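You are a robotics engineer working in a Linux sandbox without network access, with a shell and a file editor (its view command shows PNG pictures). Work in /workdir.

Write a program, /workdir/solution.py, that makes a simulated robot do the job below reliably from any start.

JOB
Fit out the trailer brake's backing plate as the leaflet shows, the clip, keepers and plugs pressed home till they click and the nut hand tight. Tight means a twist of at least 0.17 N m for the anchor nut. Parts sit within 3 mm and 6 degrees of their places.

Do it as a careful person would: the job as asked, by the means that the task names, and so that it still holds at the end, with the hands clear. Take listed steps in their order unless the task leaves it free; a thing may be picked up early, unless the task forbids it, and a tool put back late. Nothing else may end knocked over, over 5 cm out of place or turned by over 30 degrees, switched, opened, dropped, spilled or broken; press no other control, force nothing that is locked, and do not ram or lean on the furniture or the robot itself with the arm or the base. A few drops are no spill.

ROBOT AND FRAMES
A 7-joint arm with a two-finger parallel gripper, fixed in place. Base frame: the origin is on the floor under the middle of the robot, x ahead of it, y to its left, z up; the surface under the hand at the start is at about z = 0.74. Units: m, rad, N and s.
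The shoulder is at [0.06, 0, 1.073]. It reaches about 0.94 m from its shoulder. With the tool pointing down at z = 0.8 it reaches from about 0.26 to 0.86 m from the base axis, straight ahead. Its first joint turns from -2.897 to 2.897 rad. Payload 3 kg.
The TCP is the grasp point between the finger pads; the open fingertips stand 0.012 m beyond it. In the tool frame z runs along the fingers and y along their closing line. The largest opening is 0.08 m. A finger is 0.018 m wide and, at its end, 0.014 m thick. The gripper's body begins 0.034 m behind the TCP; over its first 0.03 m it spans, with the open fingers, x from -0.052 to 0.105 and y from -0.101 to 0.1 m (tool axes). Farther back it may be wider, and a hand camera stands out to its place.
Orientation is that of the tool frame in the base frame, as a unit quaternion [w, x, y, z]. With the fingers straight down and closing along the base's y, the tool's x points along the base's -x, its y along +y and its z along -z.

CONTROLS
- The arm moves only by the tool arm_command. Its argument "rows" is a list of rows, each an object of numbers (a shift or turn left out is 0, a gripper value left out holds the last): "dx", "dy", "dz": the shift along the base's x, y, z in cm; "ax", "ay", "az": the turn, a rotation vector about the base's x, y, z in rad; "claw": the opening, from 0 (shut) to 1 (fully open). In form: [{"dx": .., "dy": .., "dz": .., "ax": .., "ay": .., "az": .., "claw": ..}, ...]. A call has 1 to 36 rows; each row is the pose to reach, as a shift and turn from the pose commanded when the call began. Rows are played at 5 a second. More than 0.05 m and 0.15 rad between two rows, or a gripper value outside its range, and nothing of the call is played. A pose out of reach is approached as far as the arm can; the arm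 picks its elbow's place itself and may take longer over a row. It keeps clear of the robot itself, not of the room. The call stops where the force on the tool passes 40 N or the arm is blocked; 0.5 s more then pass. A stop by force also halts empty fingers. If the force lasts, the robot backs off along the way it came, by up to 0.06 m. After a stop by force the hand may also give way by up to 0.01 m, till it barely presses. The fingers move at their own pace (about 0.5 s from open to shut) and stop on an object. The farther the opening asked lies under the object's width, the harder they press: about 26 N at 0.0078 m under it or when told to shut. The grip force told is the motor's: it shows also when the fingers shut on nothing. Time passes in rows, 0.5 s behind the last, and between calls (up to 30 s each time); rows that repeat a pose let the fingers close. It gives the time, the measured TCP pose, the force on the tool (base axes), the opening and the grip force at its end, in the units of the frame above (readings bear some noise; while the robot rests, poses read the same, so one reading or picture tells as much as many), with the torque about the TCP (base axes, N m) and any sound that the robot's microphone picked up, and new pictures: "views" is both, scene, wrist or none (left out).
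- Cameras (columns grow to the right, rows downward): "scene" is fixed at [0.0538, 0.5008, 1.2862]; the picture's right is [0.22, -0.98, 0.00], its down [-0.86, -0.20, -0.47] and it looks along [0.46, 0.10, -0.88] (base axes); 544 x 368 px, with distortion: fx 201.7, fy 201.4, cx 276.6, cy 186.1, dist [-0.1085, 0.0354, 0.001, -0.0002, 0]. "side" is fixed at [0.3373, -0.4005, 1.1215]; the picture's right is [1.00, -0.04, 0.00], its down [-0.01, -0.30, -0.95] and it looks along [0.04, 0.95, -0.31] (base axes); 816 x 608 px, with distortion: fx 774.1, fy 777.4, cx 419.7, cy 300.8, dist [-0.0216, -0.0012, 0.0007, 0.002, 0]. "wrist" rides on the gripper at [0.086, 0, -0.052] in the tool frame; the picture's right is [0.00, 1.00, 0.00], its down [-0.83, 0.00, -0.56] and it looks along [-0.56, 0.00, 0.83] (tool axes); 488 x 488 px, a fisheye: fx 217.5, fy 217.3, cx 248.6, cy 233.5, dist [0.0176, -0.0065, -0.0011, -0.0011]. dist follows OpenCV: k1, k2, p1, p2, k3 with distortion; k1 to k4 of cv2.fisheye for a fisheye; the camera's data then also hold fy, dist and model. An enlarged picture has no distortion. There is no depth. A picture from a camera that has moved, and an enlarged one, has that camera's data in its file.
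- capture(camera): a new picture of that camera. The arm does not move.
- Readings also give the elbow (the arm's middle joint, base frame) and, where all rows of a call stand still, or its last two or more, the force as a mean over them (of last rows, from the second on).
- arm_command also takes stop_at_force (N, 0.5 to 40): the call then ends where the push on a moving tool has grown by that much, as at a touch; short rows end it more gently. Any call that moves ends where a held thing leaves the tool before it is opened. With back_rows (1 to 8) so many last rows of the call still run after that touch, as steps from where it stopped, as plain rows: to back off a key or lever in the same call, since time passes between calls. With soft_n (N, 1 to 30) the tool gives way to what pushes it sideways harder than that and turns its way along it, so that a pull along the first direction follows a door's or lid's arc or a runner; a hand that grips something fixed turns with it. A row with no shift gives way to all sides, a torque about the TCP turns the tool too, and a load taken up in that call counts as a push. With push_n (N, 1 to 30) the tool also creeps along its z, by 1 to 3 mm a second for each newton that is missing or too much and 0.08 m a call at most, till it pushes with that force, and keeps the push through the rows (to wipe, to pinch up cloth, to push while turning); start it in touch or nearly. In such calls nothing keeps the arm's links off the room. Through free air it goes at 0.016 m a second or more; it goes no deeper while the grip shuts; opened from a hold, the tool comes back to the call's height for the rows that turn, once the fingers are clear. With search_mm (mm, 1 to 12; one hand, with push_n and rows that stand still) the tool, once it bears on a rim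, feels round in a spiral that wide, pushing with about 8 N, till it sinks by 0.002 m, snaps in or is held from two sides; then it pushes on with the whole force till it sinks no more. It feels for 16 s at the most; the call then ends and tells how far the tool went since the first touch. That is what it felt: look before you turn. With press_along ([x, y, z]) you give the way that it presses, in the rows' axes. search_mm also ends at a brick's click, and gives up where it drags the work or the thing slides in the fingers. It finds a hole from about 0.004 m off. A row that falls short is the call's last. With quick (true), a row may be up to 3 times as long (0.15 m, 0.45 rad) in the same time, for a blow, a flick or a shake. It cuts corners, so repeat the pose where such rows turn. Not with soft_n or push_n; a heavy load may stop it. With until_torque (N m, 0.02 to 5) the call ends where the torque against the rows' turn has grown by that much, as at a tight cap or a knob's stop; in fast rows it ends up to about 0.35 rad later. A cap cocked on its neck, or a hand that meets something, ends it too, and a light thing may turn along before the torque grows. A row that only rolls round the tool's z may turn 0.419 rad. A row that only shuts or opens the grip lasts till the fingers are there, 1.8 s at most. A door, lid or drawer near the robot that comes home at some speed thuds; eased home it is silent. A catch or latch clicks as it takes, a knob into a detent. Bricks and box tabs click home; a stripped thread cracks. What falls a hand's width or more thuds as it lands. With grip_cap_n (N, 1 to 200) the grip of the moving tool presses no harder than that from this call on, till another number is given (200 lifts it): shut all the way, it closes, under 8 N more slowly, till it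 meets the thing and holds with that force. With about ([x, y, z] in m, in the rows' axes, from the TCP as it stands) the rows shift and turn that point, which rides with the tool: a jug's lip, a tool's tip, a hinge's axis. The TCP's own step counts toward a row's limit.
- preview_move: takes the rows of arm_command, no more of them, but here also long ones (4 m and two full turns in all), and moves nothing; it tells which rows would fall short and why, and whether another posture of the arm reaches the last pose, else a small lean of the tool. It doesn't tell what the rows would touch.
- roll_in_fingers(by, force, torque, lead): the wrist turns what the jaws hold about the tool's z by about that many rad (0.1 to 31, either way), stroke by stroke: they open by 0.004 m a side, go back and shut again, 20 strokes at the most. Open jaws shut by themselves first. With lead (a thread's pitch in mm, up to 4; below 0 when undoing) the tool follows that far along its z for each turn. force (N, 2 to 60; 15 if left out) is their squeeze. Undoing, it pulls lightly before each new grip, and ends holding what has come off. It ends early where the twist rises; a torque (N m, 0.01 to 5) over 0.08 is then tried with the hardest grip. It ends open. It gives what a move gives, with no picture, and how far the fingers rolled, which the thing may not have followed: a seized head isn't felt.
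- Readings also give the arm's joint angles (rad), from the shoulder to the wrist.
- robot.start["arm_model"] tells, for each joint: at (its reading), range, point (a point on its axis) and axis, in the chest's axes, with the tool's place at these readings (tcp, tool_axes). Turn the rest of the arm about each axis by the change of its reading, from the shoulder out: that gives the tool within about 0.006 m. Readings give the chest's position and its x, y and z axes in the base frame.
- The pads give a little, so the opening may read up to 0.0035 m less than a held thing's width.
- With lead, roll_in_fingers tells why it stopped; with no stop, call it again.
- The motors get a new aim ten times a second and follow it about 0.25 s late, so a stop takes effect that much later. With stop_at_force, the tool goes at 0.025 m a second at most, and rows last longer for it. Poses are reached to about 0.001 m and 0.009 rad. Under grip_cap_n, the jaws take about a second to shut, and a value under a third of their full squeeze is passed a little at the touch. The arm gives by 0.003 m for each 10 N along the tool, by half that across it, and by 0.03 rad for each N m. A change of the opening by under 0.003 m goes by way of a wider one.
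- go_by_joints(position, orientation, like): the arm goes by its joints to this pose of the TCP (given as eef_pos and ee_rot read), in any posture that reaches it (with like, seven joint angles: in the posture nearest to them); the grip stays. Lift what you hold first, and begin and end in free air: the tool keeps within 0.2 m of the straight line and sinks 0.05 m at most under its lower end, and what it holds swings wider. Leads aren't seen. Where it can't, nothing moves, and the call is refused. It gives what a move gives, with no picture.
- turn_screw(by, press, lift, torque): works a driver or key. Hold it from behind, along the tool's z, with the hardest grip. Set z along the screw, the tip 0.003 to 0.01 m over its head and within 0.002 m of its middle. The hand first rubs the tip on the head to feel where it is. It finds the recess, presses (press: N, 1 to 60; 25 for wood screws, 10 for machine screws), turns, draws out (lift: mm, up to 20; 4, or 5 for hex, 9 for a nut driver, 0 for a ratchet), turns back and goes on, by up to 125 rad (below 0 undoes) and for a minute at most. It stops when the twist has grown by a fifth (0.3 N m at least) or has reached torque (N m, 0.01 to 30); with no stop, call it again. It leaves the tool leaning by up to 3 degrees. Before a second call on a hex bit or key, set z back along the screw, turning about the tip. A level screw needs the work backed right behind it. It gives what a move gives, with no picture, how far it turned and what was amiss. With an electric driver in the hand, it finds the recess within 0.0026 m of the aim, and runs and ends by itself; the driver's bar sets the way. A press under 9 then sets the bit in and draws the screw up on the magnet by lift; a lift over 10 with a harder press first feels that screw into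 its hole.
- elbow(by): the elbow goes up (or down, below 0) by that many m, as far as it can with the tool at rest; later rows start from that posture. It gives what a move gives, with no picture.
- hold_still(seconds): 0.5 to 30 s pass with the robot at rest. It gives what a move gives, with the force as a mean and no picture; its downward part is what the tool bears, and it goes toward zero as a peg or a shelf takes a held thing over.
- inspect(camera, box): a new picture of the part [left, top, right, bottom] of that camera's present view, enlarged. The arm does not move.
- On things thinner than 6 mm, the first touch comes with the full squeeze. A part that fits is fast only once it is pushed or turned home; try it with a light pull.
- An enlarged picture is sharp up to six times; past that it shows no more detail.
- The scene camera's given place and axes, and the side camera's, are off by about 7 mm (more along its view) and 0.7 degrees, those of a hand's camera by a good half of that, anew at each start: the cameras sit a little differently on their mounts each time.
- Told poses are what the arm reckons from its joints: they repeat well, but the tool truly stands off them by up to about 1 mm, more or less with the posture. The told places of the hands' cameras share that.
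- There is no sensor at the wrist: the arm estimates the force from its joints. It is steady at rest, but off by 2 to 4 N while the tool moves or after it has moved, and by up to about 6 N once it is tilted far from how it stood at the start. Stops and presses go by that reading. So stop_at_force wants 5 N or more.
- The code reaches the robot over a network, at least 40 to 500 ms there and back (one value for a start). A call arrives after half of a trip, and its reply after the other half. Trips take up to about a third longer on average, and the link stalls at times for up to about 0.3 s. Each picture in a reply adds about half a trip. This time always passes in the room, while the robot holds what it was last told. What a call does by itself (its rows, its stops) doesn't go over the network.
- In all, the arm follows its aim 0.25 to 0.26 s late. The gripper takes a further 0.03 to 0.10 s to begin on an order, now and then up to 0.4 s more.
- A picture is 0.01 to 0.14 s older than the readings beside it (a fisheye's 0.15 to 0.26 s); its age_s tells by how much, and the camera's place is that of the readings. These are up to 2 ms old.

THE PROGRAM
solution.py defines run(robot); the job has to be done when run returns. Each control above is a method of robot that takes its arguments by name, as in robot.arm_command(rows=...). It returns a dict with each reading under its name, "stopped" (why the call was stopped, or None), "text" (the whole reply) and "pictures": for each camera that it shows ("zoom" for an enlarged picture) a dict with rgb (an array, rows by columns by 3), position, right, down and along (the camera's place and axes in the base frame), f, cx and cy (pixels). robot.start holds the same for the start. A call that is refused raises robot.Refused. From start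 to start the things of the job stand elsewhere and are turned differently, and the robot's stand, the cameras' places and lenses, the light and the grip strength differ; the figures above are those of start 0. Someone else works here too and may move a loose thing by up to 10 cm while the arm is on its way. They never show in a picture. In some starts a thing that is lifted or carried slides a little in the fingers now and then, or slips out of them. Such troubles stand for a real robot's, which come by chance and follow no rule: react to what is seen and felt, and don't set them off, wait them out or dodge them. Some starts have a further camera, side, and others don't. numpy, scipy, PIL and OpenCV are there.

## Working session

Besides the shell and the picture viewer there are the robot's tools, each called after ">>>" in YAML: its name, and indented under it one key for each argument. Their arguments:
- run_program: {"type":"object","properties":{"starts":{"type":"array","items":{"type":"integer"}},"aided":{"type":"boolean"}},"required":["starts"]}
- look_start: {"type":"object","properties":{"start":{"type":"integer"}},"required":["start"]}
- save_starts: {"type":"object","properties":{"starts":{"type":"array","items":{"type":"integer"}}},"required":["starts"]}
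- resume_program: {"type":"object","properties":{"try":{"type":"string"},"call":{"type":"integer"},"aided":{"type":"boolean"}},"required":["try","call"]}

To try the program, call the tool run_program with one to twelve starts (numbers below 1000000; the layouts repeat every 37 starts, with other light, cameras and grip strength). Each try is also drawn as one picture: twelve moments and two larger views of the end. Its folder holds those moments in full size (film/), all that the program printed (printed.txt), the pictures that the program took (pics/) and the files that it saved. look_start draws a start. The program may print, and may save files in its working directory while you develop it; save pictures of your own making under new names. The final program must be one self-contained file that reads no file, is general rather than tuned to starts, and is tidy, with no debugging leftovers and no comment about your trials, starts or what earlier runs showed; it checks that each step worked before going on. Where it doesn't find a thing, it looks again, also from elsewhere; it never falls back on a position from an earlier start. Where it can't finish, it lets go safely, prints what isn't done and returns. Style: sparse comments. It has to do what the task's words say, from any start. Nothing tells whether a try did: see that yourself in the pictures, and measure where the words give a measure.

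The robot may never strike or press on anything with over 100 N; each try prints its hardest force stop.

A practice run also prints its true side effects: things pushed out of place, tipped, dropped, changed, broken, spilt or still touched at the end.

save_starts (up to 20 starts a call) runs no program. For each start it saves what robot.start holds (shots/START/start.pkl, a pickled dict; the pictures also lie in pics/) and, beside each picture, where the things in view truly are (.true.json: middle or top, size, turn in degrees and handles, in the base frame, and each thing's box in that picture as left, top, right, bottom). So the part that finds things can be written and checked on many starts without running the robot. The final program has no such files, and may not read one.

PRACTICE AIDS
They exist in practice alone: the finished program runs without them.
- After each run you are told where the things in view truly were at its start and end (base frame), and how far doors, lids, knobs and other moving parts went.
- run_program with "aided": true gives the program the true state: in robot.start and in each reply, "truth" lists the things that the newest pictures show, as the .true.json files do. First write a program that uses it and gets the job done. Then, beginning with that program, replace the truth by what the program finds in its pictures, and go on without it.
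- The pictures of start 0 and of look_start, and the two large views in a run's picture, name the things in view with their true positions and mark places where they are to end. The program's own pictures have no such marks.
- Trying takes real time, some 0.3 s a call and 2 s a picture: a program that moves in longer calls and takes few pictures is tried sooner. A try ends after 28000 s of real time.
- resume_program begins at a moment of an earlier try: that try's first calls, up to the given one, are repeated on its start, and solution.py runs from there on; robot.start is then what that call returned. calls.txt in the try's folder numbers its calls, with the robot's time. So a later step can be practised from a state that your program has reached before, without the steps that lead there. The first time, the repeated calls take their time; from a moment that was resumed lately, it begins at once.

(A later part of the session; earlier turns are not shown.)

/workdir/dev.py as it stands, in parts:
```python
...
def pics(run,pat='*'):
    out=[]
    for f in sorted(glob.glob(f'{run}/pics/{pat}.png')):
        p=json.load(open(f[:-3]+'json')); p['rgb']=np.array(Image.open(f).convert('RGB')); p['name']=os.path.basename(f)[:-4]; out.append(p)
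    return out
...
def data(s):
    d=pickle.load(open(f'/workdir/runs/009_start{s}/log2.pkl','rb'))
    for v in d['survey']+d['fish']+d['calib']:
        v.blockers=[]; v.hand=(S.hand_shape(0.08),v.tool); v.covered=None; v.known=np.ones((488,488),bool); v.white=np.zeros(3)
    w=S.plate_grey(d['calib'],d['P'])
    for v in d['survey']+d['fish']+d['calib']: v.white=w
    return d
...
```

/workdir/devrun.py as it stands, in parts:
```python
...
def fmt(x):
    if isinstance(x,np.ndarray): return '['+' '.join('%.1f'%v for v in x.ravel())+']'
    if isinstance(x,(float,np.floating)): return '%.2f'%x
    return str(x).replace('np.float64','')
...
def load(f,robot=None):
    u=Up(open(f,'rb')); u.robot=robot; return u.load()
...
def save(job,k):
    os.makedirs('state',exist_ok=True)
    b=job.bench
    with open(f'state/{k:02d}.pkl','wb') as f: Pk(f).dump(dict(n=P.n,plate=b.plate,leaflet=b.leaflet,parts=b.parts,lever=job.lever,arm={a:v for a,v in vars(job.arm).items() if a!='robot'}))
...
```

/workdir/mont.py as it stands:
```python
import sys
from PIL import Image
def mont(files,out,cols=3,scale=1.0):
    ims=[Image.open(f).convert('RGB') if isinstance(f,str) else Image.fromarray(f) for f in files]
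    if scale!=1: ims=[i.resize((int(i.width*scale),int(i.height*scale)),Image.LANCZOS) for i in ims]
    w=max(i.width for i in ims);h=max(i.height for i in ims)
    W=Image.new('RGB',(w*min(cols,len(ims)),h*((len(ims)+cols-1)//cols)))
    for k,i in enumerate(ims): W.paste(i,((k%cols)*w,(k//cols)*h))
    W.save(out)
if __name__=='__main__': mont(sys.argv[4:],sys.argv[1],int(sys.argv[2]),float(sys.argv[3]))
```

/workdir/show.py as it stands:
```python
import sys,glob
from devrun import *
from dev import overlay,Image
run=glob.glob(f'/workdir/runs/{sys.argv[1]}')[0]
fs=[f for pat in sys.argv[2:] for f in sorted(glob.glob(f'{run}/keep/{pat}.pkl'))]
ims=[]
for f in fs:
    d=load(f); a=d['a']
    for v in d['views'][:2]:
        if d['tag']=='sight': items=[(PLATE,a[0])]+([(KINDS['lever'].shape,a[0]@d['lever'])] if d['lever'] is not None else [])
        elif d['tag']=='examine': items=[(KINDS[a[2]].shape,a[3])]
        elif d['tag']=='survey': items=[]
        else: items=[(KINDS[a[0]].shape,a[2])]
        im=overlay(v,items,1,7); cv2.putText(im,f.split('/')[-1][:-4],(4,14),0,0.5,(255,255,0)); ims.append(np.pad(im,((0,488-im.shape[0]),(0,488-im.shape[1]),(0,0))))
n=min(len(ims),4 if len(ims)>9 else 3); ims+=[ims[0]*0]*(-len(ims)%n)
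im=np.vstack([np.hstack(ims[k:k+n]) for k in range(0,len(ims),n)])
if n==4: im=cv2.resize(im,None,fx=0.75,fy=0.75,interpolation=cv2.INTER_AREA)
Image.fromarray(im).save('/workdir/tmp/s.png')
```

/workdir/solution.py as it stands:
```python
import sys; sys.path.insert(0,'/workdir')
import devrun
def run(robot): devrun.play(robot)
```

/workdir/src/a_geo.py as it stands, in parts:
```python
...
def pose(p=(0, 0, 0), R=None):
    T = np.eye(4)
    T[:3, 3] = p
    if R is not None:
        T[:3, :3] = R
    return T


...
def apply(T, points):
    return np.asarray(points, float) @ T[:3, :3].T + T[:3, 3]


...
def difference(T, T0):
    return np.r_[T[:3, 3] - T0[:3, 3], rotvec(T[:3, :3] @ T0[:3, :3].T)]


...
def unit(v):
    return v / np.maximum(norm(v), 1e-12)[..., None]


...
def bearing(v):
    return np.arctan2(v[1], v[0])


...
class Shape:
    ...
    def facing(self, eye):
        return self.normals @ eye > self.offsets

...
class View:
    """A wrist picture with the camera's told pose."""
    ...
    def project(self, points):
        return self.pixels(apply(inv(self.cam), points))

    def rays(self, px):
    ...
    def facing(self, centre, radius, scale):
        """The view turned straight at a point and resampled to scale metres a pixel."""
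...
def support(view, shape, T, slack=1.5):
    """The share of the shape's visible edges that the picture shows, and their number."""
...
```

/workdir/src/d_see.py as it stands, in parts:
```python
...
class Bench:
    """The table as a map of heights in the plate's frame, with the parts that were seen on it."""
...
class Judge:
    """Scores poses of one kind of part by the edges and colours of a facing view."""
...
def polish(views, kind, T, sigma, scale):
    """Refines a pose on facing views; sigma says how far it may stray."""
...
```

View /workdir/tmp/s.png

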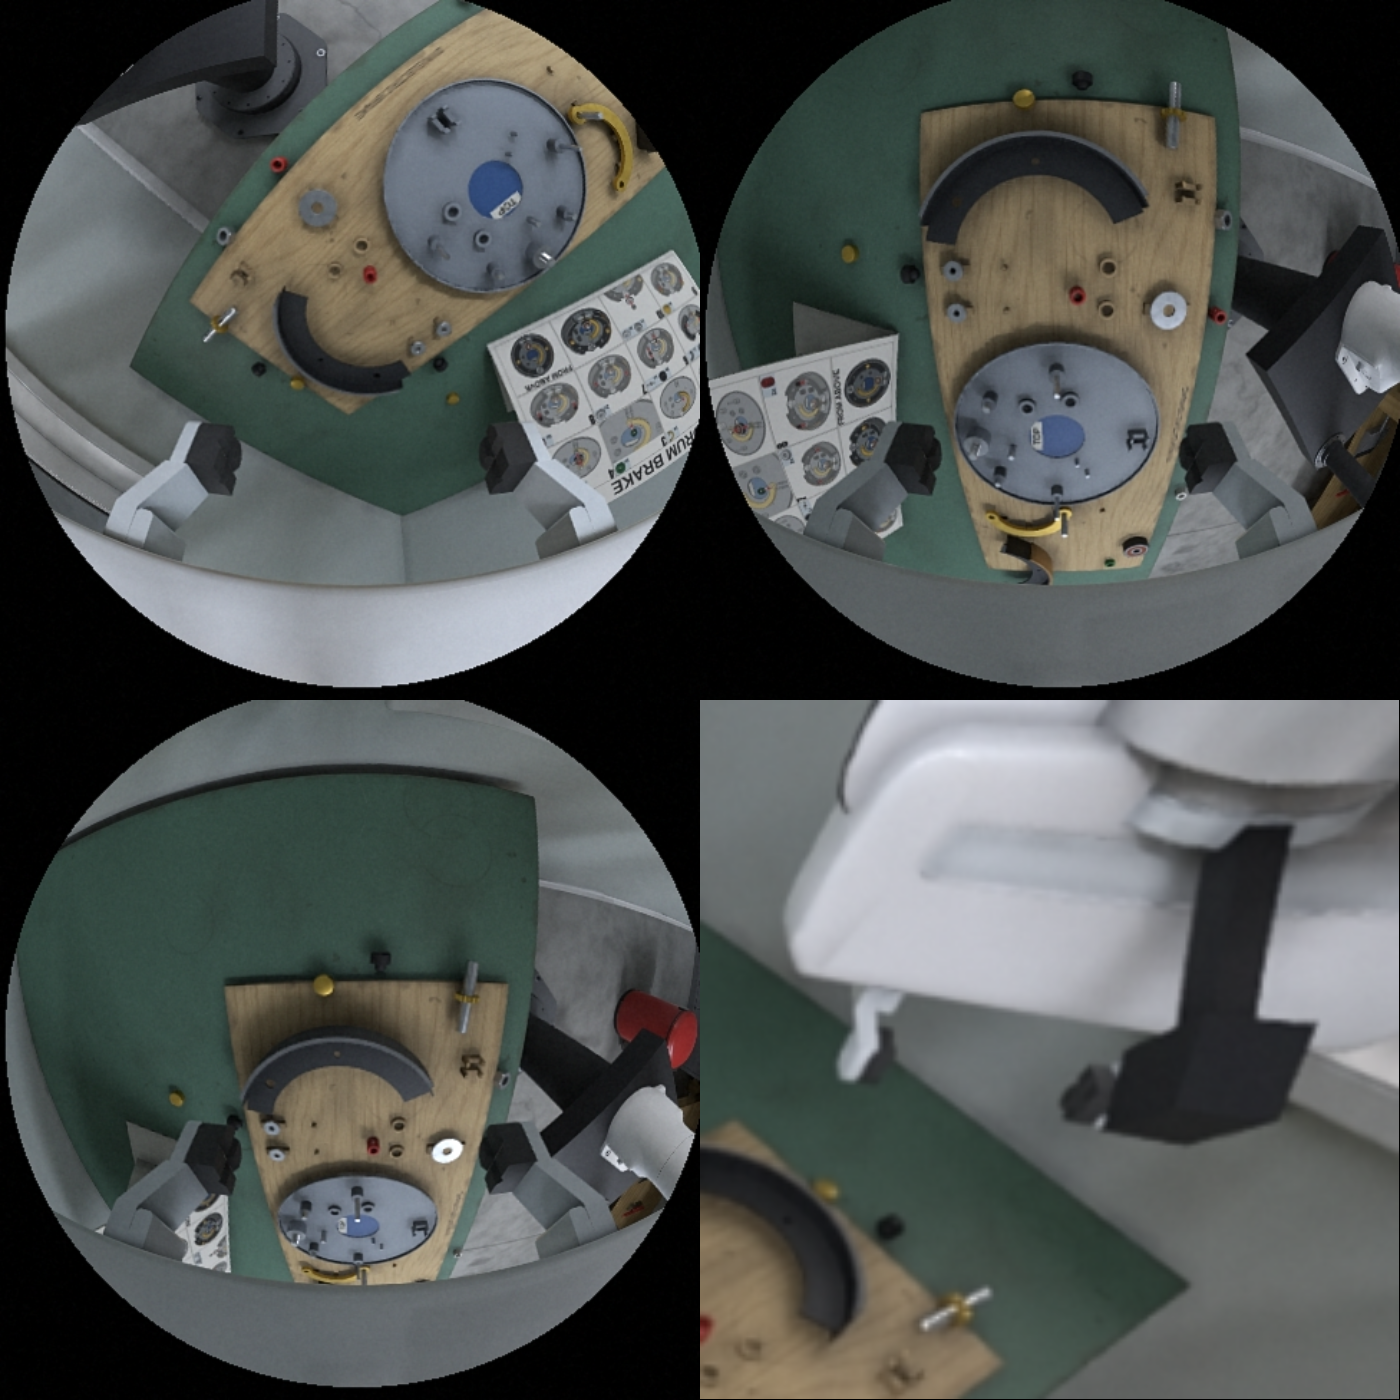

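```bash
cd /workdir && cat > t12.py <<'E'
from devrun import *
import dev
ps=dev.pics('runs/011_start0','*wrist*'); sc=dev.pics('shots/0','*scene*')[0]
d=load('runs/011_start0/keep/0200_examine.pkl'); I=inv(d['plate'])
def ray_sc(px):
    K=np.array([[sc['f'],0,sc['cx']],[0,sc['fy'],sc['cy']],[0,0,1]]); m=cv2.undistortPoints(np.array([[px]],float),K,np.array(sc['dist']))[0,0]
    return np.array(sc['position']),unit(m[0]*np.array(sc['right'])+m[1]*np.array(sc['down'])+sc['along'])
def show(o,r):
    o=apply(I,o); r=I[:3,:3]@r
    print([np.round(o+r*(u-o[0])/r[0],3).tolist() for u in (0.62,0.65,0.68,0.71,0.74)])
for px in ((474,84),(490,88),(478,73),(543,112),(487,154)): print(px,end=' ');show(*ray_sc(px))
v=View(ps[6])
for px in ((270,1.5),(273,10),(250,45),(371,68)): print(px,end=' ');show(v.cam[:3,3],v.rays(px))
v=View(ps[0])
for px in ((10,232),(105,335),(5,275),(30,305),(92,255)): print(px,end=' ');show(v.cam[:3,3],v.rays(px))
T=pose([0.6066,0.1666,0.8371]); ax=np.array([-0.52,0.57,-0.64])
for back in (0.207,0.25,0.287): print(back,np.round(apply(I,T[:3,3]-back*ax),3))
E
OMP_NUM_THREADS=1 python3 t12.py; grep -h "^202" -A0 runs/011_start0/calls.log | cut -c300-700
```

```text
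(474, 84) [[0.62, -0.039, 0.164], [0.65, -0.034, 0.151], [0.68, -0.028, 0.138], [0.71, -0.023, 0.125], [0.74, -0.018, 0.111]]
(490, 88) [[0.62, -0.079, 0.174], [0.65, -0.075, 0.161], [0.68, -0.072, 0.148], [0.71, -0.068, 0.135], [0.74, -0.065, 0.123]]
(478, 73) [[0.62, -0.025, 0.191], [0.65, -0.019, 0.179], [0.68, -0.013, 0.167], [0.71, -0.008, 0.155], [0.74, -0.002, 0.143]]
(543, 112) [[0.62, -0.21, 0.176], [0.65, -0.211, 0.164], [0.68, -0.213, 0.151], [0.71, -0.214, 0.138], [0.74, -0.215, 0.125]]
(487, 154) [[0.62, -0.228, 0.017], [0.65, -0.23, -0.001], [0.68, -0.232, -0.02], [0.71, -0.234, -0.038], [0.74, -0.236, -0.057]]
(270, 1.5) [[0.62, -0.024, 0.148], [0.65, -0.028, 0.113], [0.68, -0.032, 0.078], [0.71, -0.036, 0.044], [0.74, -0.04, 0.009]]
(273, 10) [[0.62, -0.028, 0.133], [0.65, -0.033, 0.096], [0.68, -0.038, 0.058], [0.71, -0.042, 0.02], [0.74, -0.047, -0.018]]
(250, 45) [[0.62, -0.007, 0.051], [0.65, -0.007, -0.002], [0.68, -0.008, -0.056], [0.71, -0.008, -0.11], [0.74, -0.009, -0.163]]
(371, 68) [[0.62, -0.189, 0.027], [0.65, -0.226, -0.031], [0.68, -0.262, -0.089], [0.71, -0.298, -0.148], [0.74, -0.334, -0.206]]
(10, 232) [[0.62, -0.442, 0.106], [0.65, -0.458, 0.091], [0.68, -0.475, 0.077], [0.71, -0.491, 0.063], [0.74, -0.508, 0.048]]
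(105, 335) [[0.62, -0.087, 0.167], [0.65, -0.083, 0.156], [0.68, -0.08, 0.145], [0.71, -0.077, 0.134], [0.74, -0.073, 0.123]]
(5, 275) [[0.62, -0.37, 0.201], [0.65, -0.383, 0.192], [0.68, -0.395, 0.182], [0.71, -0.408, 0.173], [0.74, -0.42, 0.164]]
(30, 305) [[0.62, -0.276, 0.214], [0.65, -0.283, 0.205], [0.68, -0.29, 0.197], [0.71, -0.298, 0.189], [0.74, -0.305, 0.18]]
(92, 255) [[0.62, -0.22, -0.013], [0.65, -0.224, -0.034], [0.68, -0.228, -0.055], [0.71, -0.232, -0.076], [0.74, -0.236, -0.097]]
0.207 [ 0.587 -0.03   0.209]
0.25 [ 0.62  -0.032  0.236]
0.287 [ 0.649 -0.033  0.26 ]
ed in row 9: the arm was blocked (hand on something out']
```

```bash
cd /workdir && rm -f tmp/s.png; cat > t12.py <<'E'
from devrun import *
import dev
from dev import Image
ims=[]
for s in (0,1,3,4,7,8,10,13,18,23,24):
    d=pickle.load(open(f'/workdir/runs/009_start{s}/log2.pkl','rb')); P_=d['P']
    print(s,np.round(apply(inv(P_),[0.06,0,1.07]),3),np.round(np.degrees(bearing(P_[:3,0])),1))
    v=d['fish'][-1]
    im=cv2.resize(v.rgb,None,fx=1,fy=1).copy()
    for a,b,c in (((0.65,-0.218,TABLE),(0.65,0.6,TABLE),(255,0,0)),((0.3,-0.218,TABLE),(0.65,-0.218,TABLE),(255,0,0)),((0.6,-0.5,0.17),(0.6,-0.02,0.17),(255,255,0))):
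        for u in v.project(apply(P_,np.linspace(a,b,40))): cv2.circle(im,tuple(np.round(u).astype(int).tolist()),1,c,-1)
    cv2.putText(im,str(s),(4,20),0,0.7,(255,255,0)); ims.append(im[:260])
ims+=[ims[0]*0]
Image.fromarray(np.vstack([np.hstack(ims[k:k+3]) for k in range(0,12,3)])).save('tmp/s.png')
E
OMP_NUM_THREADS=1 python3 t12.py
```

```text
0 [ 0.158 -0.527  0.31 ] -45.0
1 [-0.144 -0.627  0.31 ] -45.0
3 [-0.093 -0.527  0.309] -45.0
4 [-0.191 -0.477  0.307] -45.1
7 [ 0.057 -0.627  0.31 ] -45.0
8 [-0.093 -0.577  0.31 ] -45.0
10 [-0.142 -0.579  0.309] -45.0
13 [-0.142 -0.628  0.31 ] -45.1
18 [-0.244 -0.527  0.309] -44.9
23 [-0.092 -0.628  0.309] -45.1
24 [-0.242 -0.477  0.309] -45.1
```

View /workdir/tmp/s.png

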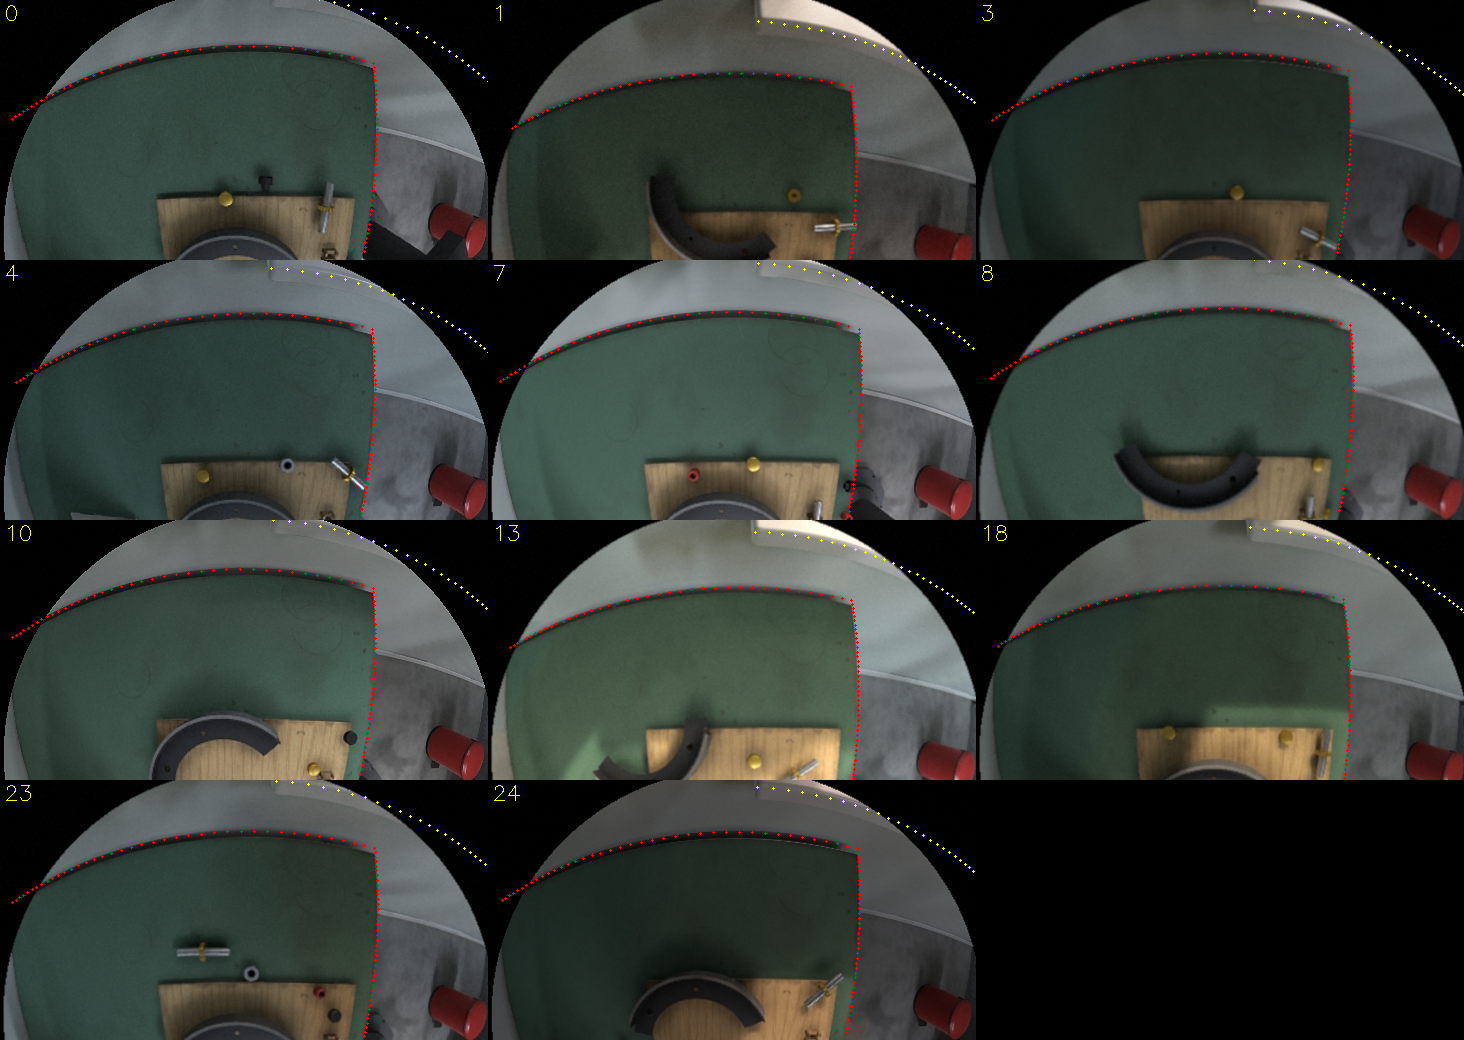

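```bash
cd /workdir
grep -n -B3 -A3 "lost\|travel failed" runs/011_start0/log.txt | cut -c1-200 | head -70; grep -n "left the tool\|thud\|heard" runs/011_start0/calls.log | cut -c1-330; grep -n "heard" runs/011_start1/calls.log | cut -c1-330
```

```text
74- 196   356 check 0.47 [1.1 -0.5 -0.2 -1.7 -1.4 -2.5]
75- 196   356 ===== 6 plug cpu 28.29
76- 200   364 examine plug [('plug', (0.69)), ('seat', (0.23)), ('nut', (0.21))] moved [-0.2 -0.4 -0.2] tilt 90.00 gap -0.21
77: 202   374 travel failed stopped in row 9: the arm was blocked (hand on something outside); the commanded pose is now the measured one
78- 206   384 examine plug [('plug', (0.63)), ('seat', (0.09)), ('nut', (0.15))] moved [0.3 0.1 -0.0] tilt 90.00 gap -0.04
79- 208   391 pregrasp 0.72 shift [0.0 0.2 -0.7] astray 0.34 tool tilt 0.00 hold [2.5 -0.0 4.0] open 29.90
80- 211   397 gripped [-0.2 0.5 0.6 -1.7 -4.5 1.5] 20.50 21.90 [0.6 -0.4 1.1]
--
91- 240   460 pregrasp 0.80 shift [-0.0 -0.4 -0.6] astray 0.28 tool tilt 0.00 hold [0.0 -0.0 11.5] open 29.90
92- 243   466 gripped [0.3 -0.0 0.1 -2.9 3.6 1.4] 20.80 21.90 [1.3 -2.1 -0.2]
93- 246   470 in hand 0.57 [-0.8 -0.1 -0.1 -0.1 4.5 -0.0] 20.50
94: 247   474 travel failed stopped in row 18: the held thing left the tool; the commanded pose is now the measured one
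95: 247   474 lost plug
96- 251   483 examine plug [('plug', (0.64)), ('seat', (0.06)), ('nut', (0.22))] moved [0.1 -0.1 0.0] tilt 90.00 gap -0.18
97- 253   488 pregrasp 0.53 shift [-0.4 0.3 0.1] astray 0.33 tool tilt 30.00 hold [-2.2 -0.0 7.3] open 29.90
98- 256   494 gripped [0.3 -0.2 0.7 3.8 0.0 4.1] 20.80 21.90 [0.9 -2.2 2.4]
--
168- 404   725 examine plug [('plug', (0.76)), ('seat', (0.29)), ('nut', (0.31))] moved [0.2 -0.3 0.5] tilt 0.00 gap 0.53
169- 406   730 pregrasp 0.72 shift [0.2 0.1 -0.5] astray 0.45 tool tilt 0.00 hold [-0.0 0.0 11.5] open 29.90
170- 409   736 gripped [0.0 -0.2 0.4 -2.7 -1.7 1.2] 20.50 21.90 [0.5 -1.5 0.4]
171: 411   740 lost plug
172- 431   756 stock 17 washer [170.4 -124.9] 0 q0.88; adjuster [386.2 -121.3] 89 q0.72; keeper [244.4 255.7] 0 q0.79; keeper [398.6 33.6] 0 q0.74; red spring [186.3 -21.6] 0 q0.78; red spring [163.3 
173- 435   770 examine plug [('plug', (0.74)), ('seat', (0.29)), ('nut', (0.32))] moved [0.5 -0.3 0.9] tilt 0.00 gap 0.86
174- 437   775 pregrasp 0.73 shift [-0.2 0.1 -0.3] astray 0.03 tool tilt 0.00 hold [-0.0 0.0 11.5] open 29.90
150:150 271.80 arm_command {'rows': 13, 'stop_at_force': 7} [278.2 442.3 819.3] [0.6 -1.3 2.3] 0.0166 25.8 [1.22, 0.32, -0.09, 2.41, 0.05, 0.41, -1.46] ['cmd', '[0.1 -0.1 -15.3]', 'err', '[0.2 -0.7 2.5]', 'heard: snap', 'stopped in row 13: the force on the tool changed by as much ']
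247:247 474.20 arm_command {'rows': 23} [181.4 553.0 856.7] [0.6 -2.0 0.0] 0.0 18.0 [1.42, 0.38, -0.06, 2.16, 0.04, 0.59, -0.64] ['cmd', '[247.7 -95.3 24.9]', 'err', '[-78.4 31.4 -0.4]', 'heard: thud', 'hardest press of base, trunk or arm so far: 41 N', 'stops so far: 1', 'stopped in row 18: the held thing left the tool; the com
120:120 181.90 arm_command {'rows': 14, 'stop_at_force': 7} [563.2 299.3 817.5] [0.8 -0.8 -0.6] 0.0172 36.7 [0.22, 0.54, 0.31, 2.07, -0.3, 0.57, -1.27] ['cmd', '[-0.1 -0.1 -15.5]', 'err', '[-0.2 -0.4 2.5]', 'heard: snap', 'stopped in row 14: the force on the tool changed by as much ']
204:204 314.00 arm_command {'rows': 10, 'stop_at_force': 20} [666.1 332.3 785.1] [-6.2 -5.7 17.9] 0.0207 36.4 [0.18, 0.88, 0.38, 1.58, -0.43, 0.76, -1.96] ['cmd', '[0.0 0.0 -9.0]', 'err', '[0.2 0.1 5.4]', 'heard: snap']
236:236 363.70 arm_command {'rows': 10, 'stop_at_force': 20} [636.4 289.2 783.6] [-6.1 -0.6 10.7] 0.0207 36.2 [0.18, 0.74, 0.3, 1.81, -0.34, 0.64, -1.42] ['cmd', '[0.0 0.0 -9.0]', 'err', '[0.5 0.2 5.2]', 'heard: snap']
504:504 791.30 arm_command {'rows': 10, 'stop_at_force': 20} [535.7 413.3 824.4] [-7.0 -7.2 15.7] 0.0211 36.1 [0.32, 0.65, 0.42, 1.89, -0.41, 0.69, -2.07] ['cmd', '[0.0 0.0 -9.0]', 'err', '[0.2 0.0 6.5]', 'heard: snap']
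599:599 951.90 arm_command {'rows': 11, 'stop_at_force': 7} [675.5 273.1 828.2] [0.5 0.1 -1.5] 0.0207 36.0 [0.66, 0.72, -0.27, 1.69, 0.26, 0.78, -2.96] ['cmd', '[-0.1 0.1 -13.3]', 'err', '[-0.1 0.1 2.9]', 'heard: snap', 'stopped in row 11: the force on the tool changed by as much ']
```

```bash
cd /workdir && grep -n "in hand\|=====" runs/011_start0/log.txt | awk '{ $1=""; print }' | cut -c1-90 | head -70; grep "inserted\|pressed\|=====\|check" runs/011_start1/log.txt | cut -c1-130
```

```text
 34 42 ===== 0 lever cpu 12.79
 46 75 in hand 0.48 [-0.2 0.6 0.9 -4.1 -4.9 0.2] 19.50
 48 79 in hand 0.52 [-0.2 0.1 -0.2 1.0 -3.7 -2.7] 19.50
 56 91 ===== 1 green spring cpu 14.18
 68 111 in hand 0.55 [-1.6 0.0 0.7 0.0 -1.1 0.0] 21.10
 70 115 in hand 0.53 [-0.8 0.1 0.6 -0.1 3.2 -0.0] 21.10
 78 128 ===== 2 magnet cpu 15.37
 90 148 in hand 0.69 [0.5 -0.1 0.4 0.6 -0.3 -0.0] 49.60
 92 151 in hand 0.50 [0.0 -0.0 -0.0 0.1 1.2 0.0] 49.60
 100 163 ===== 3 clip cpu 16.79
 113 193 in hand 0.54 [-0.4 -0.0 0.5 -0.0 -1.2 -0.0] 17.00
 129 229 in hand 0.50 [-0.1 0.1 -0.0 -0.1 27.5 0.1] 17.00
 145 263 in hand 0.31 [0.6 -0.1 1.0 -0.0 -8.5 -0.0] 17.00
 147 267 in hand 0.32 [0.6 0.0 2.1 -0.1 -6.6 -0.0] 16.60
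 153 275 ===== 4 brown shoe cpu 24.19
 165 300 in hand 0.58 [0.4 0.4 1.2 -7.4 4.3 4.5] 7.70
 167 304 in hand 0.46 [-0.0 0.2 0.3 -4.0 0.4 1.5] 7.70
 175 318 ===== 5 grey shoe cpu 26.29
 187 340 in hand 0.51 [-0.0 -0.7 1.2 3.2 4.3 8.0] 8.00
 189 343 in hand 0.46 [-0.1 -0.2 0.1 2.2 -1.0 0.6] 8.00
 196 356 ===== 6 plug cpu 28.29
 214 401 in hand 0.56 [0.1 0.0 -0.4 -0.0 -4.1 -0.1] 20.50
 230 434 in hand 0.40 [-0.4 -0.1 -0.2 -0.0 2.1 -0.1] 20.80
 246 470 in hand 0.57 [-0.8 -0.1 -0.1 -0.1 4.5 -0.0] 20.50
 259 498 in hand 0.40 [-0.3 -0.1 0.5 -0.0 -1.7 -0.0] 20.80
 275 538 in hand 0.59 [-0.8 -0.0 0.3 -0.1 -0.1 0.0] 20.50
 277 542 in hand 0.59 [-0.2 0.0 0.1 -0.2 0.1 -0.0] 20.50
 285 551 in hand 0.60 [0.1 -0.0 -0.1 -0.1 -0.8 0.0] 20.50
 293 560 in hand 0.60 [-0.2 -0.1 0.0 0.3 -38.8 0.0] 20.80
 300 568 in hand 0.59 [-0.1 -0.0 -0.0 0.1 -10.6 0.0] 20.50
 322 607 in hand 0.58 [-1.6 -0.0 -0.7 -0.0 -7.4 0.0] 20.80
 324 611 in hand 0.60 [-0.1 -0.0 0.1 -0.1 -2.0 -0.0] 20.80
 332 620 in hand 0.60 [0.0 0.0 -0.0 -0.1 0.0 -0.0] 20.80
 338 626 in hand 0.61 [-0.0 0.0 -0.0 -0.1 -1.9 -0.0] 20.80
 344 633 in hand 0.60 [-0.1 -0.0 -0.0 -0.1 -11.1 0.0] 20.80
 364 670 in hand 0.62 [-0.4 -0.0 -0.1 -0.1 -4.1 -0.0] 20.80
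 366 674 in hand 0.58 [-0.1 0.0 0.1 -0.3 -0.2 -0.0] 20.80
 374 682 in hand 0.62 [-0.0 0.0 -0.1 -0.2 -24.4 0.0] 20.80
 382 691 in hand 0.61 [-0.0 0.0 -0.1 -0.2 -18.9 0.0] 20.80
 390 700 in hand 0.59 [-0.1 -0.1 0.0 -0.2 -4.4 -0.0] 20.80
 443 785 in hand 0.66 [-1.0 0.0 -0.6 0.1 0.1 0.0] 20.80
 445 788 in hand 0.60 [-0.1 -0.0 0.1 0.1 -1.2 -0.0] 20.80
 453 797 in hand 0.60 [0.1 0.0 -0.0 0.0 0.4 0.0] 20.80
 461 806 in hand 0.60 [-0.0 -0.0 0.0 0.1 -0.1 0.0] 20.80
 468 814 in hand 0.59 [-0.0 0.0 -0.1 -0.0 -10.0 -0.0] 20.80
 490 854 in hand 0.60 [-0.6 0.0 -0.7 0.3 -9.2 -0.0] 20.80
 492 859 in hand 0.60 [-0.1 -0.0 0.1 0.2 -1.1 0.0] 20.80
 500 868 in hand 0.59 [-0.0 -0.0 0.0 0.2 -0.6 0.0] 20.80
 508 876 in hand 0.59 [-0.0 -0.0 0.0 0.3 -0.4 0.0] 20.80
 515 884 in hand 0.59 [-0.0 -0.0 0.0 0.2 -0.2 0.0] 20.80
 537 922 in hand 0.61 [-0.2 0.0 0.4 -0.0 -2.0 0.0] 20.80
 539 927 in hand 0.61 [-0.1 -0.0 0.1 -0.2 -0.7 -0.0] 20.80
 547 935 in hand 0.61 [-0.1 -0.0 0.1 -0.2 0.0 -0.0] 20.80
 555 944 in hand 0.60 [0.0 -0.0 -0.1 -0.2 -1.5 0.0] 20.80
 563 953 in hand 0.60 [-0.1 0.0 -0.0 -0.1 -29.7 0.0] 20.80
  34    38 ===== 0 lever cpu 12.45
  54    85 inserted [0.0 0.2 0.8 -3.7 1.8 1.6] None [0.7 0.2 -0.1]
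  57    88 check 0.67 [0.7 0.9 0.1 0.0 -1.0 1.0]
  57    88 ===== 1 green spring cpu 13.78
  76   119 inserted [0.3 0.1 -0.4 -3.3 -0.7 6.1] None [2.3 -0.7 0.7]
  79   122 check 0.45 [0.7 -1.3 -0.5 -0.1 0.6 0.0]
  79   122 ===== 2 magnet cpu 14.94
  98   150 inserted [-0.4 0.1 0.3 2.0 -5.3 -2.4] None [1.0 -1.4 -0.9]
 101   153 check 0.53 [0.5 0.8 0.0 -1.2 -0.2 -0.0]
 101   153 ===== 3 clip cpu 16.39
 120   182 inserted [-0.2 -0.4 1.5 3.8 0.9 -1.3] F14 [0.8 -0.8 -0.6]
 123   185 check 0.24 [-1.0 0.2 0.7 0.2 0.0 0.0]
 123   185 ===== 4 brown shoe cpu 18.50
 142   218 inserted [-0.1 0.4 0.3 3.9 -0.9 -1.2] F24 [0.5 -2.4 -4.0]
 145   221 check 0.49 [-0.0 0.2 -0.1 3.4 1.8 -3.3]
 145   221 ===== 5 grey shoe cpu 20.44
 164   259 inserted [-0.0 -0.3 0.7 -1.0 3.5 2.2] None [0.6 0.8 -3.6]
 167   263 check 0.55 [0.2 -0.7 -0.5 -7.1 -5.4 3.2]
 167   263 ===== 6 plug cpu 22.07
 186   293 inserted [0.1 0.3 4.7 1.6 -1.8 5.0] F10 [0.3 0.6 -1.2]
 194   301 inserted [0.1 0.4 5.1 -1.6 1.2 2.6] F11 [1.2 -2.2 -0.7]
 202   309 inserted [0.2 0.4 4.4 1.9 -0.4 4.7] F11 [1.5 -0.2 -2.2]
 203   311 pressed 12 [0.0 0.5 3.4 1.9 -0.4 4.7] None [-2.7 -2.9 8.8] []
 204   314 pressed 20 [0.2 0.6 -0.2 -0.5 -1.9 4.7] None [-6.2 -5.7 17.9] ['heard: snap']
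 207   318 check 0.62 [-0.2 0.4 -0.0 -0.5 -0.7 -0.0]
 207   318 ===== 7 plug cpu 24.39
 226   351 inserted [-0.1 0.2 5.1 6.1 -0.9 5.9] F10 [1.5 -1.8 -0.1]
 234   359 inserted [-0.4 0.1 4.5 3.3 -1.7 2.9] F11 [1.9 -0.1 -1.8]
 235   361 pressed 12 [-0.4 0.1 3.6 3.3 -1.7 2.9] F7 [0.4 -1.4 -0.8] []
 236   364 pressed 20 [0.1 0.3 -0.2 4.3 0.0 2.9] None [-6.1 -0.6 10.7] ['heard: snap']
 239   367 check 0.63 [-0.1 0.3 0.1 0.9 0.2 0.0]
 239   367 ===== 8 adjuster cpu 26.72
 258   398 inserted [0.2 0.5 0.2 -0.3 3.3 4.9] None [2.6 -2.3 1.4]
 261   402 check 0.44 [-0.2 -0.7 0.4 0.6 0.6 2.2]
 261   402 ===== 9 seat cpu 28.35
 296   469 inserted [0.3 0.4 0.8 -1.8 -0.5 5.4] None [0.5 -1.5 2.9]
 299   473 check 0.42 [0.7 0.4 -0.0 0.2 0.9 0.0]
 299   473 ===== 10 seat cpu 34.69
 334   538 inserted [0.2 0.1 25.3 -1.0 -0.2 1.1] F11 [2.0 -0.7 -2.4]
 342   548 inserted [-0.1 0.0 0.3 0.9 1.4 1.2] None [0.7 -1.9 0.7]
 345   552 check 0.35 [-1.1 -0.1 0.3 -0.5 -1.3 -0.0]
 345   552 ===== 11 red spring cpu 42.53
 364   580 inserted [0.3 0.3 1.0 5.0 -2.1 -1.3] None [1.9 -2.0 3.1]
 367   584 check 0.36 [-0.2 0.8 0.7 -0.1 -0.0 -0.0]
 367   584 ===== 12 red spring cpu 44.10
 386   612 inserted [-0.1 0.2 1.7 -1.6 2.8 5.9] None [0.1 -2.4 3.9]
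 394   624 inserted [0.2 0.4 1.8 -0.6 -4.6 0.9] None [0.7 -1.8 1.3]
 402   634 inserted [-0.3 0.3 1.8 3.0 -1.3 0.8] None [2.6 -2.5 1.9]
 410   645 inserted [-0.3 0.3 1.9 4.3 -1.2 -1.3] F19 [0.8 -1.6 0.1]
 434   687 inserted [0.0 0.2 1.6 -0.5 -4.4 5.4] None [1.6 -2.3 2.4]
 442   697 inserted [0.5 -0.2 1.6 0.2 1.2 -3.4] None [0.9 -1.5 3.6]
 449   707 inserted [-0.3 0.4 1.9 1.8 -0.8 7.3] None [-0.1 0.2 1.2]
 456   717 inserted [0.1 0.6 1.7 2.1 -0.5 5.5] None [0.9 -2.2 2.6]
 480   757 inserted [0.5 -0.2 1.1 -5.8 -5.5 -1.0] None [0.9 -2.2 2.7]
 483   760 check 0.44 [0.2 0.6 0.2 0.6 0.2 0.0]
 483   760 ===== 13 keeper cpu 50.45
 502   787 inserted [-0.4 0.4 6.7 -6.0 1.8 -1.3] F8 [1.1 -2.2 -1.9]
 503   789 pressed 12 [-0.2 0.0 2.4 -6.0 1.8 0.7] None [-2.4 -3.4 2.2] []
 504   791 pressed 20 [-0.0 0.0 -0.1 -4.1 -2.2 -1.3] None [-7.0 -7.2 15.7] ['heard: snap']
 507   795 check 0.40 [-0.9 0.5 1.4 -0.3 1.1 0.0]
 507   795 ===== 14 keeper cpu 52.00
 599   952 inserted [-0.1 0.1 1.9 -2.0 -1.6 0.2] F11 [0.5 0.1 -1.5]
 602   955 check 0.50 [-0.6 -0.4 1.2 0.2 1.5 0.0]
 602   955 ===== 15 washer cpu 61.67
 621   984 inserted [0.1 -0.1 0.3 2.5 2.7 2.8] None [1.7 -1.1 0.8]
 624   988 check 0.47 [1.0 0.2 0.6 -1.5 -1.7 -0.0]
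 624   988 ===== 16 nut cpu 63.01
 643  1017 inserted [1.2 0.5 7.9 -1.3 -1.5 2.6] F10 [1.8 -1.4 -1.2]
 654  1167 check 0.27 [0.9 0.4 0.7 -0.4 -0.2 -0.1]
```

```bash
cd /workdir && sed -n '409,413p;245,247p' runs/011_start0/calls.log | cut -c1-330; sed -n '643,654p' runs/011_start1/calls.log | cut -c1-900; grep -A12 "rolled" runs/011_start1/log.txt | grep -v "^time\|^eef\|^ee_rot\|^joint\|^elbow\|^chest\|^opening" | head -50 | cut -c1-300; awk '{t=$2; d=t-p; p=t; k=$3; if($0 ~ /stop_at_force/) k="slide"; s[k]+=d; n[k]++} END{for(k in s) print k,n[k],s[k]}' runs/011_start1/calls.log
```

```text
245 469.60 arm_command {'rows': 7} [12.1 616.9 832.2] [0.0 -2.0 -1.4] 0.0205 25.8 [1.34, 0.58, 0.32, 1.94, -0.27, 0.66, -2.1] ['cmd', '[0.0 0.0 50.0]', 'err', '[-0.3 -0.4 -0.1]', 'hardest press of base, trunk or arm so far: 41 N', 'stops so far: 1']
246 469.60 inspect {'camera': 'wrist'}
247 474.20 arm_command {'rows': 23} [181.4 553.0 856.7] [0.6 -2.0 0.0] 0.0 18.0 [1.42, 0.38, -0.06, 2.16, 0.04, 0.59, -0.64] ['cmd', '[247.7 -95.3 24.9]', 'err', '[-78.4 31.4 -0.4]', 'heard: thud', 'hardest press of base, trunk or arm so far: 41 N', 'stops so far: 1', 'stopped in row 18: the held thing left the tool; the command
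409 735.50 arm_command {'rows': 2} [81.3 652.0 770.9] [0.5 -1.5 0.4] 0.0205 25.8 [0.63, 1.28, 1.12, 1.68, -1.3, 1.11, -0.96] ['cmd', '[0.0 0.0 0.0]', 'err', '[0.4 0.1 0.1]', 'hardest press of base, trunk or arm so far: 41 N', 'stops so far: 1']
410 737.30 arm_command {'rows': 6} [81.4 652.2 782.4] [0.9 -1.7 -2.2] 0.0205 26.2 [0.62, 1.26, 1.14, 1.69, -1.28, 1.12, -0.96] ['cmd', '[0.0 0.0 12.0]', 'err', '[0.1 0.2 -0.5]', 'hardest press of base, trunk or arm so far: 41 N', 'stops so far: 1']
411 739.50 arm_command {'rows': 7} [80.7 651.7 832.4] [0.6 -1.2 -0.8] 0.0096 0.1 [0.58, 1.2, 1.21, 1.72, -1.23, 1.18, -0.97] ['cmd', '[0.0 0.0 50.0]', 'err', '[-0.7 -0.5 0.0]', 'hardest press of base, trunk or arm so far: 41 N', 'stops so far: 1']
412 742.40 arm_command {'rows': 11} [-54.7 747.2 1023.2] [0.4 -1.7 -1.2] 0.08 0.0 [1.28, 1.11, 1.13, 0.83, -0.98, 1.68, -0.34] ['cmd', '[-136.1 95.6 190.7]', 'err', '[0.7 -0.1 0.1]', 'hardest press of base, trunk or arm so far: 41 N', 'stops so far: 1']
413 742.40 capture {'camera': 'wrist'}
643 1017.30 arm_command {'rows': 13, 'stop_at_force': 7} [677.2 415.3 810.5] [1.8 -1.4 -1.2] 0.0215 36.2 [0.75, 0.95, -0.21, 1.31, 0.21, 0.89, -2.57] ['cmd', '[0.7 0.2 -20.3]', 'err', '[1.2 0.5 8.9]', 'stopped in row 10: the force on the tool changed by as much ']
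644 1056.30 roll_in_fingers {'by': 12.5, 'lead': 1.5, 'torque': 0.25} [676.7 415.4 808.0] [0.9 -0.7 -2.2] 0.0347 0.0 [0.72, 0.95, -0.18, 1.32, 0.18, 0.88, 0.53] ['mean force: [0.88, -0.92, -2.34]', 'fingers rolled: 12.497', 'strokes: 5']
645 1056.30 inspect {'camera': 'wrist'}
646 1104.00 roll_in_fingers {'by': 12.5, 'lead': 1.5, 'torque': 0.25} [677.6 415.2 804.8] [1.2 -0.6 -1.4] 0.0347 0.0 [0.61, 0.94, -0.02, 1.33, 0.01, 0.85, 0.55] ['mean force: [0.84, -0.48, -2.11]', 'fingers rolled: 12.497', 'strokes: 5']
647 1104.00 inspect {'camera': 'wrist'}
648 1151.70 roll_in_fingers {'by': 12.5, 'lead': 1.5, 'torque': 0.25} [677.6 415.5 802.3] [0.3 -1.2 -2.5] 0.0347 0.1 [0.58, 0.95, 0.02, 1.32, -0.04, 0.86, 0.52] ['mean force: [0.33, -1.14, -2.33]', 'fingers rolled: 12.497', 'strokes: 5']
649 1151.70 inspect {'camera': 'wrist'}
650 1163.70 roll_in_fingers {'by': 12.5, 'lead': 1.5, 'torque': 0.25} [677.3 415.3 802.1] [2.0 -1.2 -1.1] 0.0347 0.1 [0.63, 0.95, -0.05, 1.32, 0.03, 0.86, 0.88] ['mean force: [2.21, -1.42, -1.62]', 'fingers rolled: 0.192', 'strokes: 2', 'stopped: the twist at the wrist rose to the torque asked for']
651 1163.70 inspect {'camera': 'wrist'}
652 1165.00 arm_command {'rows': 2} [677.3 415.3 802.1] [2.2 -1.4 -1.0] 0.0308 0.0 [0.63, 0.95, -0.05, 1.32, 0.03, 0.86, 0.88] ['cmd', '[0.0 0.0 0.0]', 'err', '[0.0 0.0 0.0]']
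653 1167.00 arm_command {'rows': 7} [677.2 415.1 847.0] [2.5 -1.6 -2.4] 0.0308 0.1 [0.63, 0.87, -0.05, 1.34, 0.03, 0.92, 0.88] ['cmd', '[-0.0 -0.1 45.0]', 'err', '[-0.1 -0.1 -0.1]']
654 1167.00 inspect {'camera': 'wrist'}
 644  1056 rolled [0.7 0.6 5.4 40.1 5.7 -3080.7] time: 1056.3
force: [0.9, -0.7, -2.2]
mean force: [0.88, -0.92, -2.34]
wrist_torque: [0.11, 0.32, 0.12]
grip_force: 0.0
fingers rolled: 12.497
strokes: 5
 646  1104 rolled [1.7 0.3 2.2 51.2 8.6 -3016.4] time: 1104.0
force: [1.2, -0.6, -1.4]
mean force: [0.84, -0.48, -2.11]
wrist_torque: [0.07, 0.3, 0.04]
grip_force: 0.0
fingers rolled: 12.497
strokes: 5
 648  1152 rolled [1.8 0.5 -0.3 49.8 0.1 -2958.5] time: 1151.7
force: [0.3, -1.2, -2.5]
mean force: [0.33, -1.14, -2.33]
wrist_torque: [0.15, 0.24, -0.06]
grip_force: 0.1
fingers rolled: 12.497
strokes: 5
 650  1164 rolled [1.5 0.2 -0.5 -49.4 5.9 2936.8] time: 1163.7
force: [2.0, -1.2, -1.1]
mean force: [2.21, -1.42, -1.62]
wrist_torque: [0.13, 0.32, 0.03]
grip_force: 0.1
fingers rolled: 0.192
strokes: 2
stopped: the twist at the wrist rose to the torque asked for
 654  1167 check 0.27 [0.9 0.4 0.7 -0.4 -0.2 -0.1]
 654  1167 done
inspect 174 0
roll_in_fingers 4 146.4
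capture 40 0
arm_command 370 808.6
slide 66 212
```

```bash
cd /workdir && for d in runs/009_start0 runs/009_start1 runs/009_start13 runs/009_start24 runs/011_start0 runs/011_start1 runs/010_start1; do echo $d $(ls -lt --time-style=+%H:%M:%S $d/pics | sed -n '2p;$p' | awk '{print $6}') $(tail -1 $d/calls.txt) $(ls $d/pics/*.png | wc -l); done; ls -l --time-style=+%H:%M:%S runs/011_start1/state runs/011_start1/film.png| awk '{print $6,$7}' | tr '\n' ' '; ls -l --time-style=+%H:%M:%S runs/009_start*/solution.py runs/009_start*/film.png | awk '{print $6,$7}'; df -h /workdir | tail -1; du -sh runs
```

```text
runs/009_start0 00:00:00 00:00:00 34 39.7 s inspect 25
runs/009_start1 00:00:00 00:00:00 34 35.6 s inspect 25
runs/009_start13 00:00:00 00:00:00 34 35.5 s inspect 25
runs/009_start24 00:00:00 00:00:00 34 37.6 s inspect 25
runs/011_start0 00:00:00 00:00:00 573 971.1 s arm_command 183
runs/011_start1 00:00:00 00:00:00 654 1167.2 s inspect 217
runs/010_start1 00:00:00 00:00:00 131 194.7 s inspect 55
00:00:00 runs/011_start1/film.png       15:04:37 00.pkl 15:05:32 01.pkl 15:06:22 02.pkl 15:07:12 03.pkl 15:08:03 04.pkl 15:09:00 05.pkl 15:10:11 06.pkl 15:12:29 07.pkl 15:14:04 08.pkl 15:14:36 09.pkl 15:15:54 10.pkl 15:17:46 11.pkl 15:18:37 12.pkl 15:23:33 13.pkl 15:24:39 14.pkl 15:27:40 15.pkl 15:28:26 16.pkl 15:37:15 17.pkl 00:00:00 runs/009_start0/film.png
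13:12:45 runs/009_start0/solution.py
00:00:00 runs/009_start1/film.png
13:12:48 runs/009_start1/solution.py
00:00:00 runs/009_start10/film.png
13:12:12 runs/009_start10/solution.py
00:00:00 runs/009_start13/film.png
13:12:44 runs/009_start13/solution.py
00:00:00 runs/009_start18/film.png
13:12:12 runs/009_start18/solution.py
00:00:00 runs/009_start19/film.png
13:11:42 runs/009_start19/solution.py
00:00:00 runs/009_start23/film.png
13:11:42 runs/009_start23/solution.py
00:00:00 runs/009_start24/film.png
13:11:45 runs/009_start24/solution.py
00:00:00 runs/009_start3/film.png
13:12:11 runs/009_start3/solution.py
00:00:00 runs/009_start4/film.png
13:12:13 runs/009_start4/solution.py
00:00:00 runs/009_start7/film.png
13:12:43 runs/009_start7/solution.py
00:00:00 runs/009_start8/film.png
13:11:40 runs/009_start8/solution.py
/dev/vda        252G  2.7G   79G   4% /
1.2G	runs
```

```bash
cd /workdir && rm -f tmp/s.png; cat > t13.py <<'E'
from devrun import *
import glob
run=sys.argv[1]
fs=sorted(glob.glob(f'runs/{run}/keep/*_check.pkl'))
ds=[load(f) for f in fs]
nxt={1:2,2:3,9:11,10:12,11:13,12:14,15:16,6:7,0:1}
def rate(b,v,kind,T):
    fit=polish([v],kind,T,[1*MM]*3+[0.01]*3,0.4*kind.scale)
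    c=apply(T,kind.middle)
    f=v.facing(c,1.15*kind.radius+12*0.4*kind.scale,0.4*kind.scale)
    return '%s q %.2f s %.2f n %d d %s'%(kind.name,Judge(b,v,kind,c,0).rate(fit),*support(f,kind.shape,fit),fmt(difference(fit,T)[:3]*1e3))
for k,d in enumerate(ds):
    b=Bench(d['plate']); b.parts=d['parts']; v=d['views'][0]
    out=rate(b,v,KINDS[d['a'][0]],d['a'][1])
    if k in nxt and nxt[k]<len(ds):
        e=ds[nxt[k]]; v.blockers=v.blockers+[(KINDS[d['a'][0]].shape,d['a'][1])]
        out+='   ABSENT '+rate(b,v,KINDS[e['a'][0]],e['a'][1])
    print(k,out)
E
OMP_NUM_THREADS=1 python3 t13.py 011_start1; OMP_NUM_THREADS=1 python3 t13.py 011_start0;  OMP_NUM_THREADS=1 python3 show.py 011_start1 '0[1-9]*check'
```

```text
0 lever q 0.67 s 0.76 n 364 d [0.7 0.9 0.1]   ABSENT green spring q 0.19 s 0.39 n 101 d [-0.7 -0.3 -0.3]
1 green spring q 0.45 s 0.91 n 99 d [0.7 -1.3 -0.5]   ABSENT magnet q 0.12 s 0.26 n 263 d [-0.5 0.2 0.3]
2 magnet q 0.53 s 0.91 n 477 d [0.5 0.8 0.0]   ABSENT clip q 0.05 s 0.31 n 133 d [-0.3 -0.3 -0.3]
3 clip q 0.24 s 0.52 n 181 d [-1.0 0.2 0.7]
4 brown shoe q 0.49 s 0.76 n 597 d [-0.0 0.2 -0.1]
5 grey shoe q 0.55 s 0.73 n 622 d [0.2 -0.7 -0.5]
6 plug q 0.62 s 0.91 n 180 d [-0.2 0.4 -0.0]   ABSENT plug q 0.00 s 0.00 n 0 d [0.0 0.0 0.0]
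7 plug q 0.63 s 0.91 n 181 d [-0.1 0.3 0.1]
8 adjuster q 0.44 s 0.81 n 150 d [-0.2 -0.7 0.4]
9 seat q 0.42 s 0.90 n 97 d [0.7 0.4 -0.0]   ABSENT red spring q 0.02 s 0.21 n 96 d [0.0 0.1 -0.0]
10 seat q 0.35 s 0.84 n 106 d [-1.1 -0.1 0.3]   ABSENT red spring q 0.03 s 0.17 n 92 d [-0.5 -0.2 0.2]
11 red spring q 0.36 s 0.96 n 95 d [-0.2 0.8 0.7]   ABSENT keeper q -0.03 s 0.24 n 183 d [-0.1 -0.1 0.0]
12 red spring q 0.44 s 0.96 n 94 d [0.2 0.6 0.2]   ABSENT keeper q -0.01 s 0.18 n 182 d [0.2 -0.1 -0.1]
13 keeper q 0.40 s 0.80 n 193 d [-0.9 0.5 1.4]
14 keeper q 0.50 s 0.85 n 203 d [-0.6 -0.4 1.2]
15 washer q 0.47 s 0.77 n 188 d [1.0 0.2 0.6]   ABSENT nut q 0.07 s 0.20 n 156 d [-0.0 0.2 -0.1]
16 nut q 0.27 s 0.64 n 150 d [0.9 0.4 0.7]
0 lever q 0.65 s 0.78 n 370 d [-0.2 -0.6 -0.3]   ABSENT green spring q 0.21 s 0.44 n 101 d [-1.3 -0.9 -0.4]
1 green spring q 0.39 s 0.97 n 75 d [1.1 -0.7 -1.1]   ABSENT magnet q 0.12 s 0.29 n 248 d [0.3 -0.2 -0.2]
2 magnet q 0.53 s 0.91 n 481 d [0.3 0.1 -0.1]   ABSENT clip q 0.05 s 0.29 n 133 d [-0.7 0.1 -0.3]
3 clip q 0.31 s 0.67 n 181 d [-0.4 0.3 0.5]
4 brown shoe q 0.50 s 0.82 n 628 d [-0.5 -0.2 -0.5]
5 grey shoe q 0.47 s 0.72 n 664 d [1.1 -0.5 -0.2]
```

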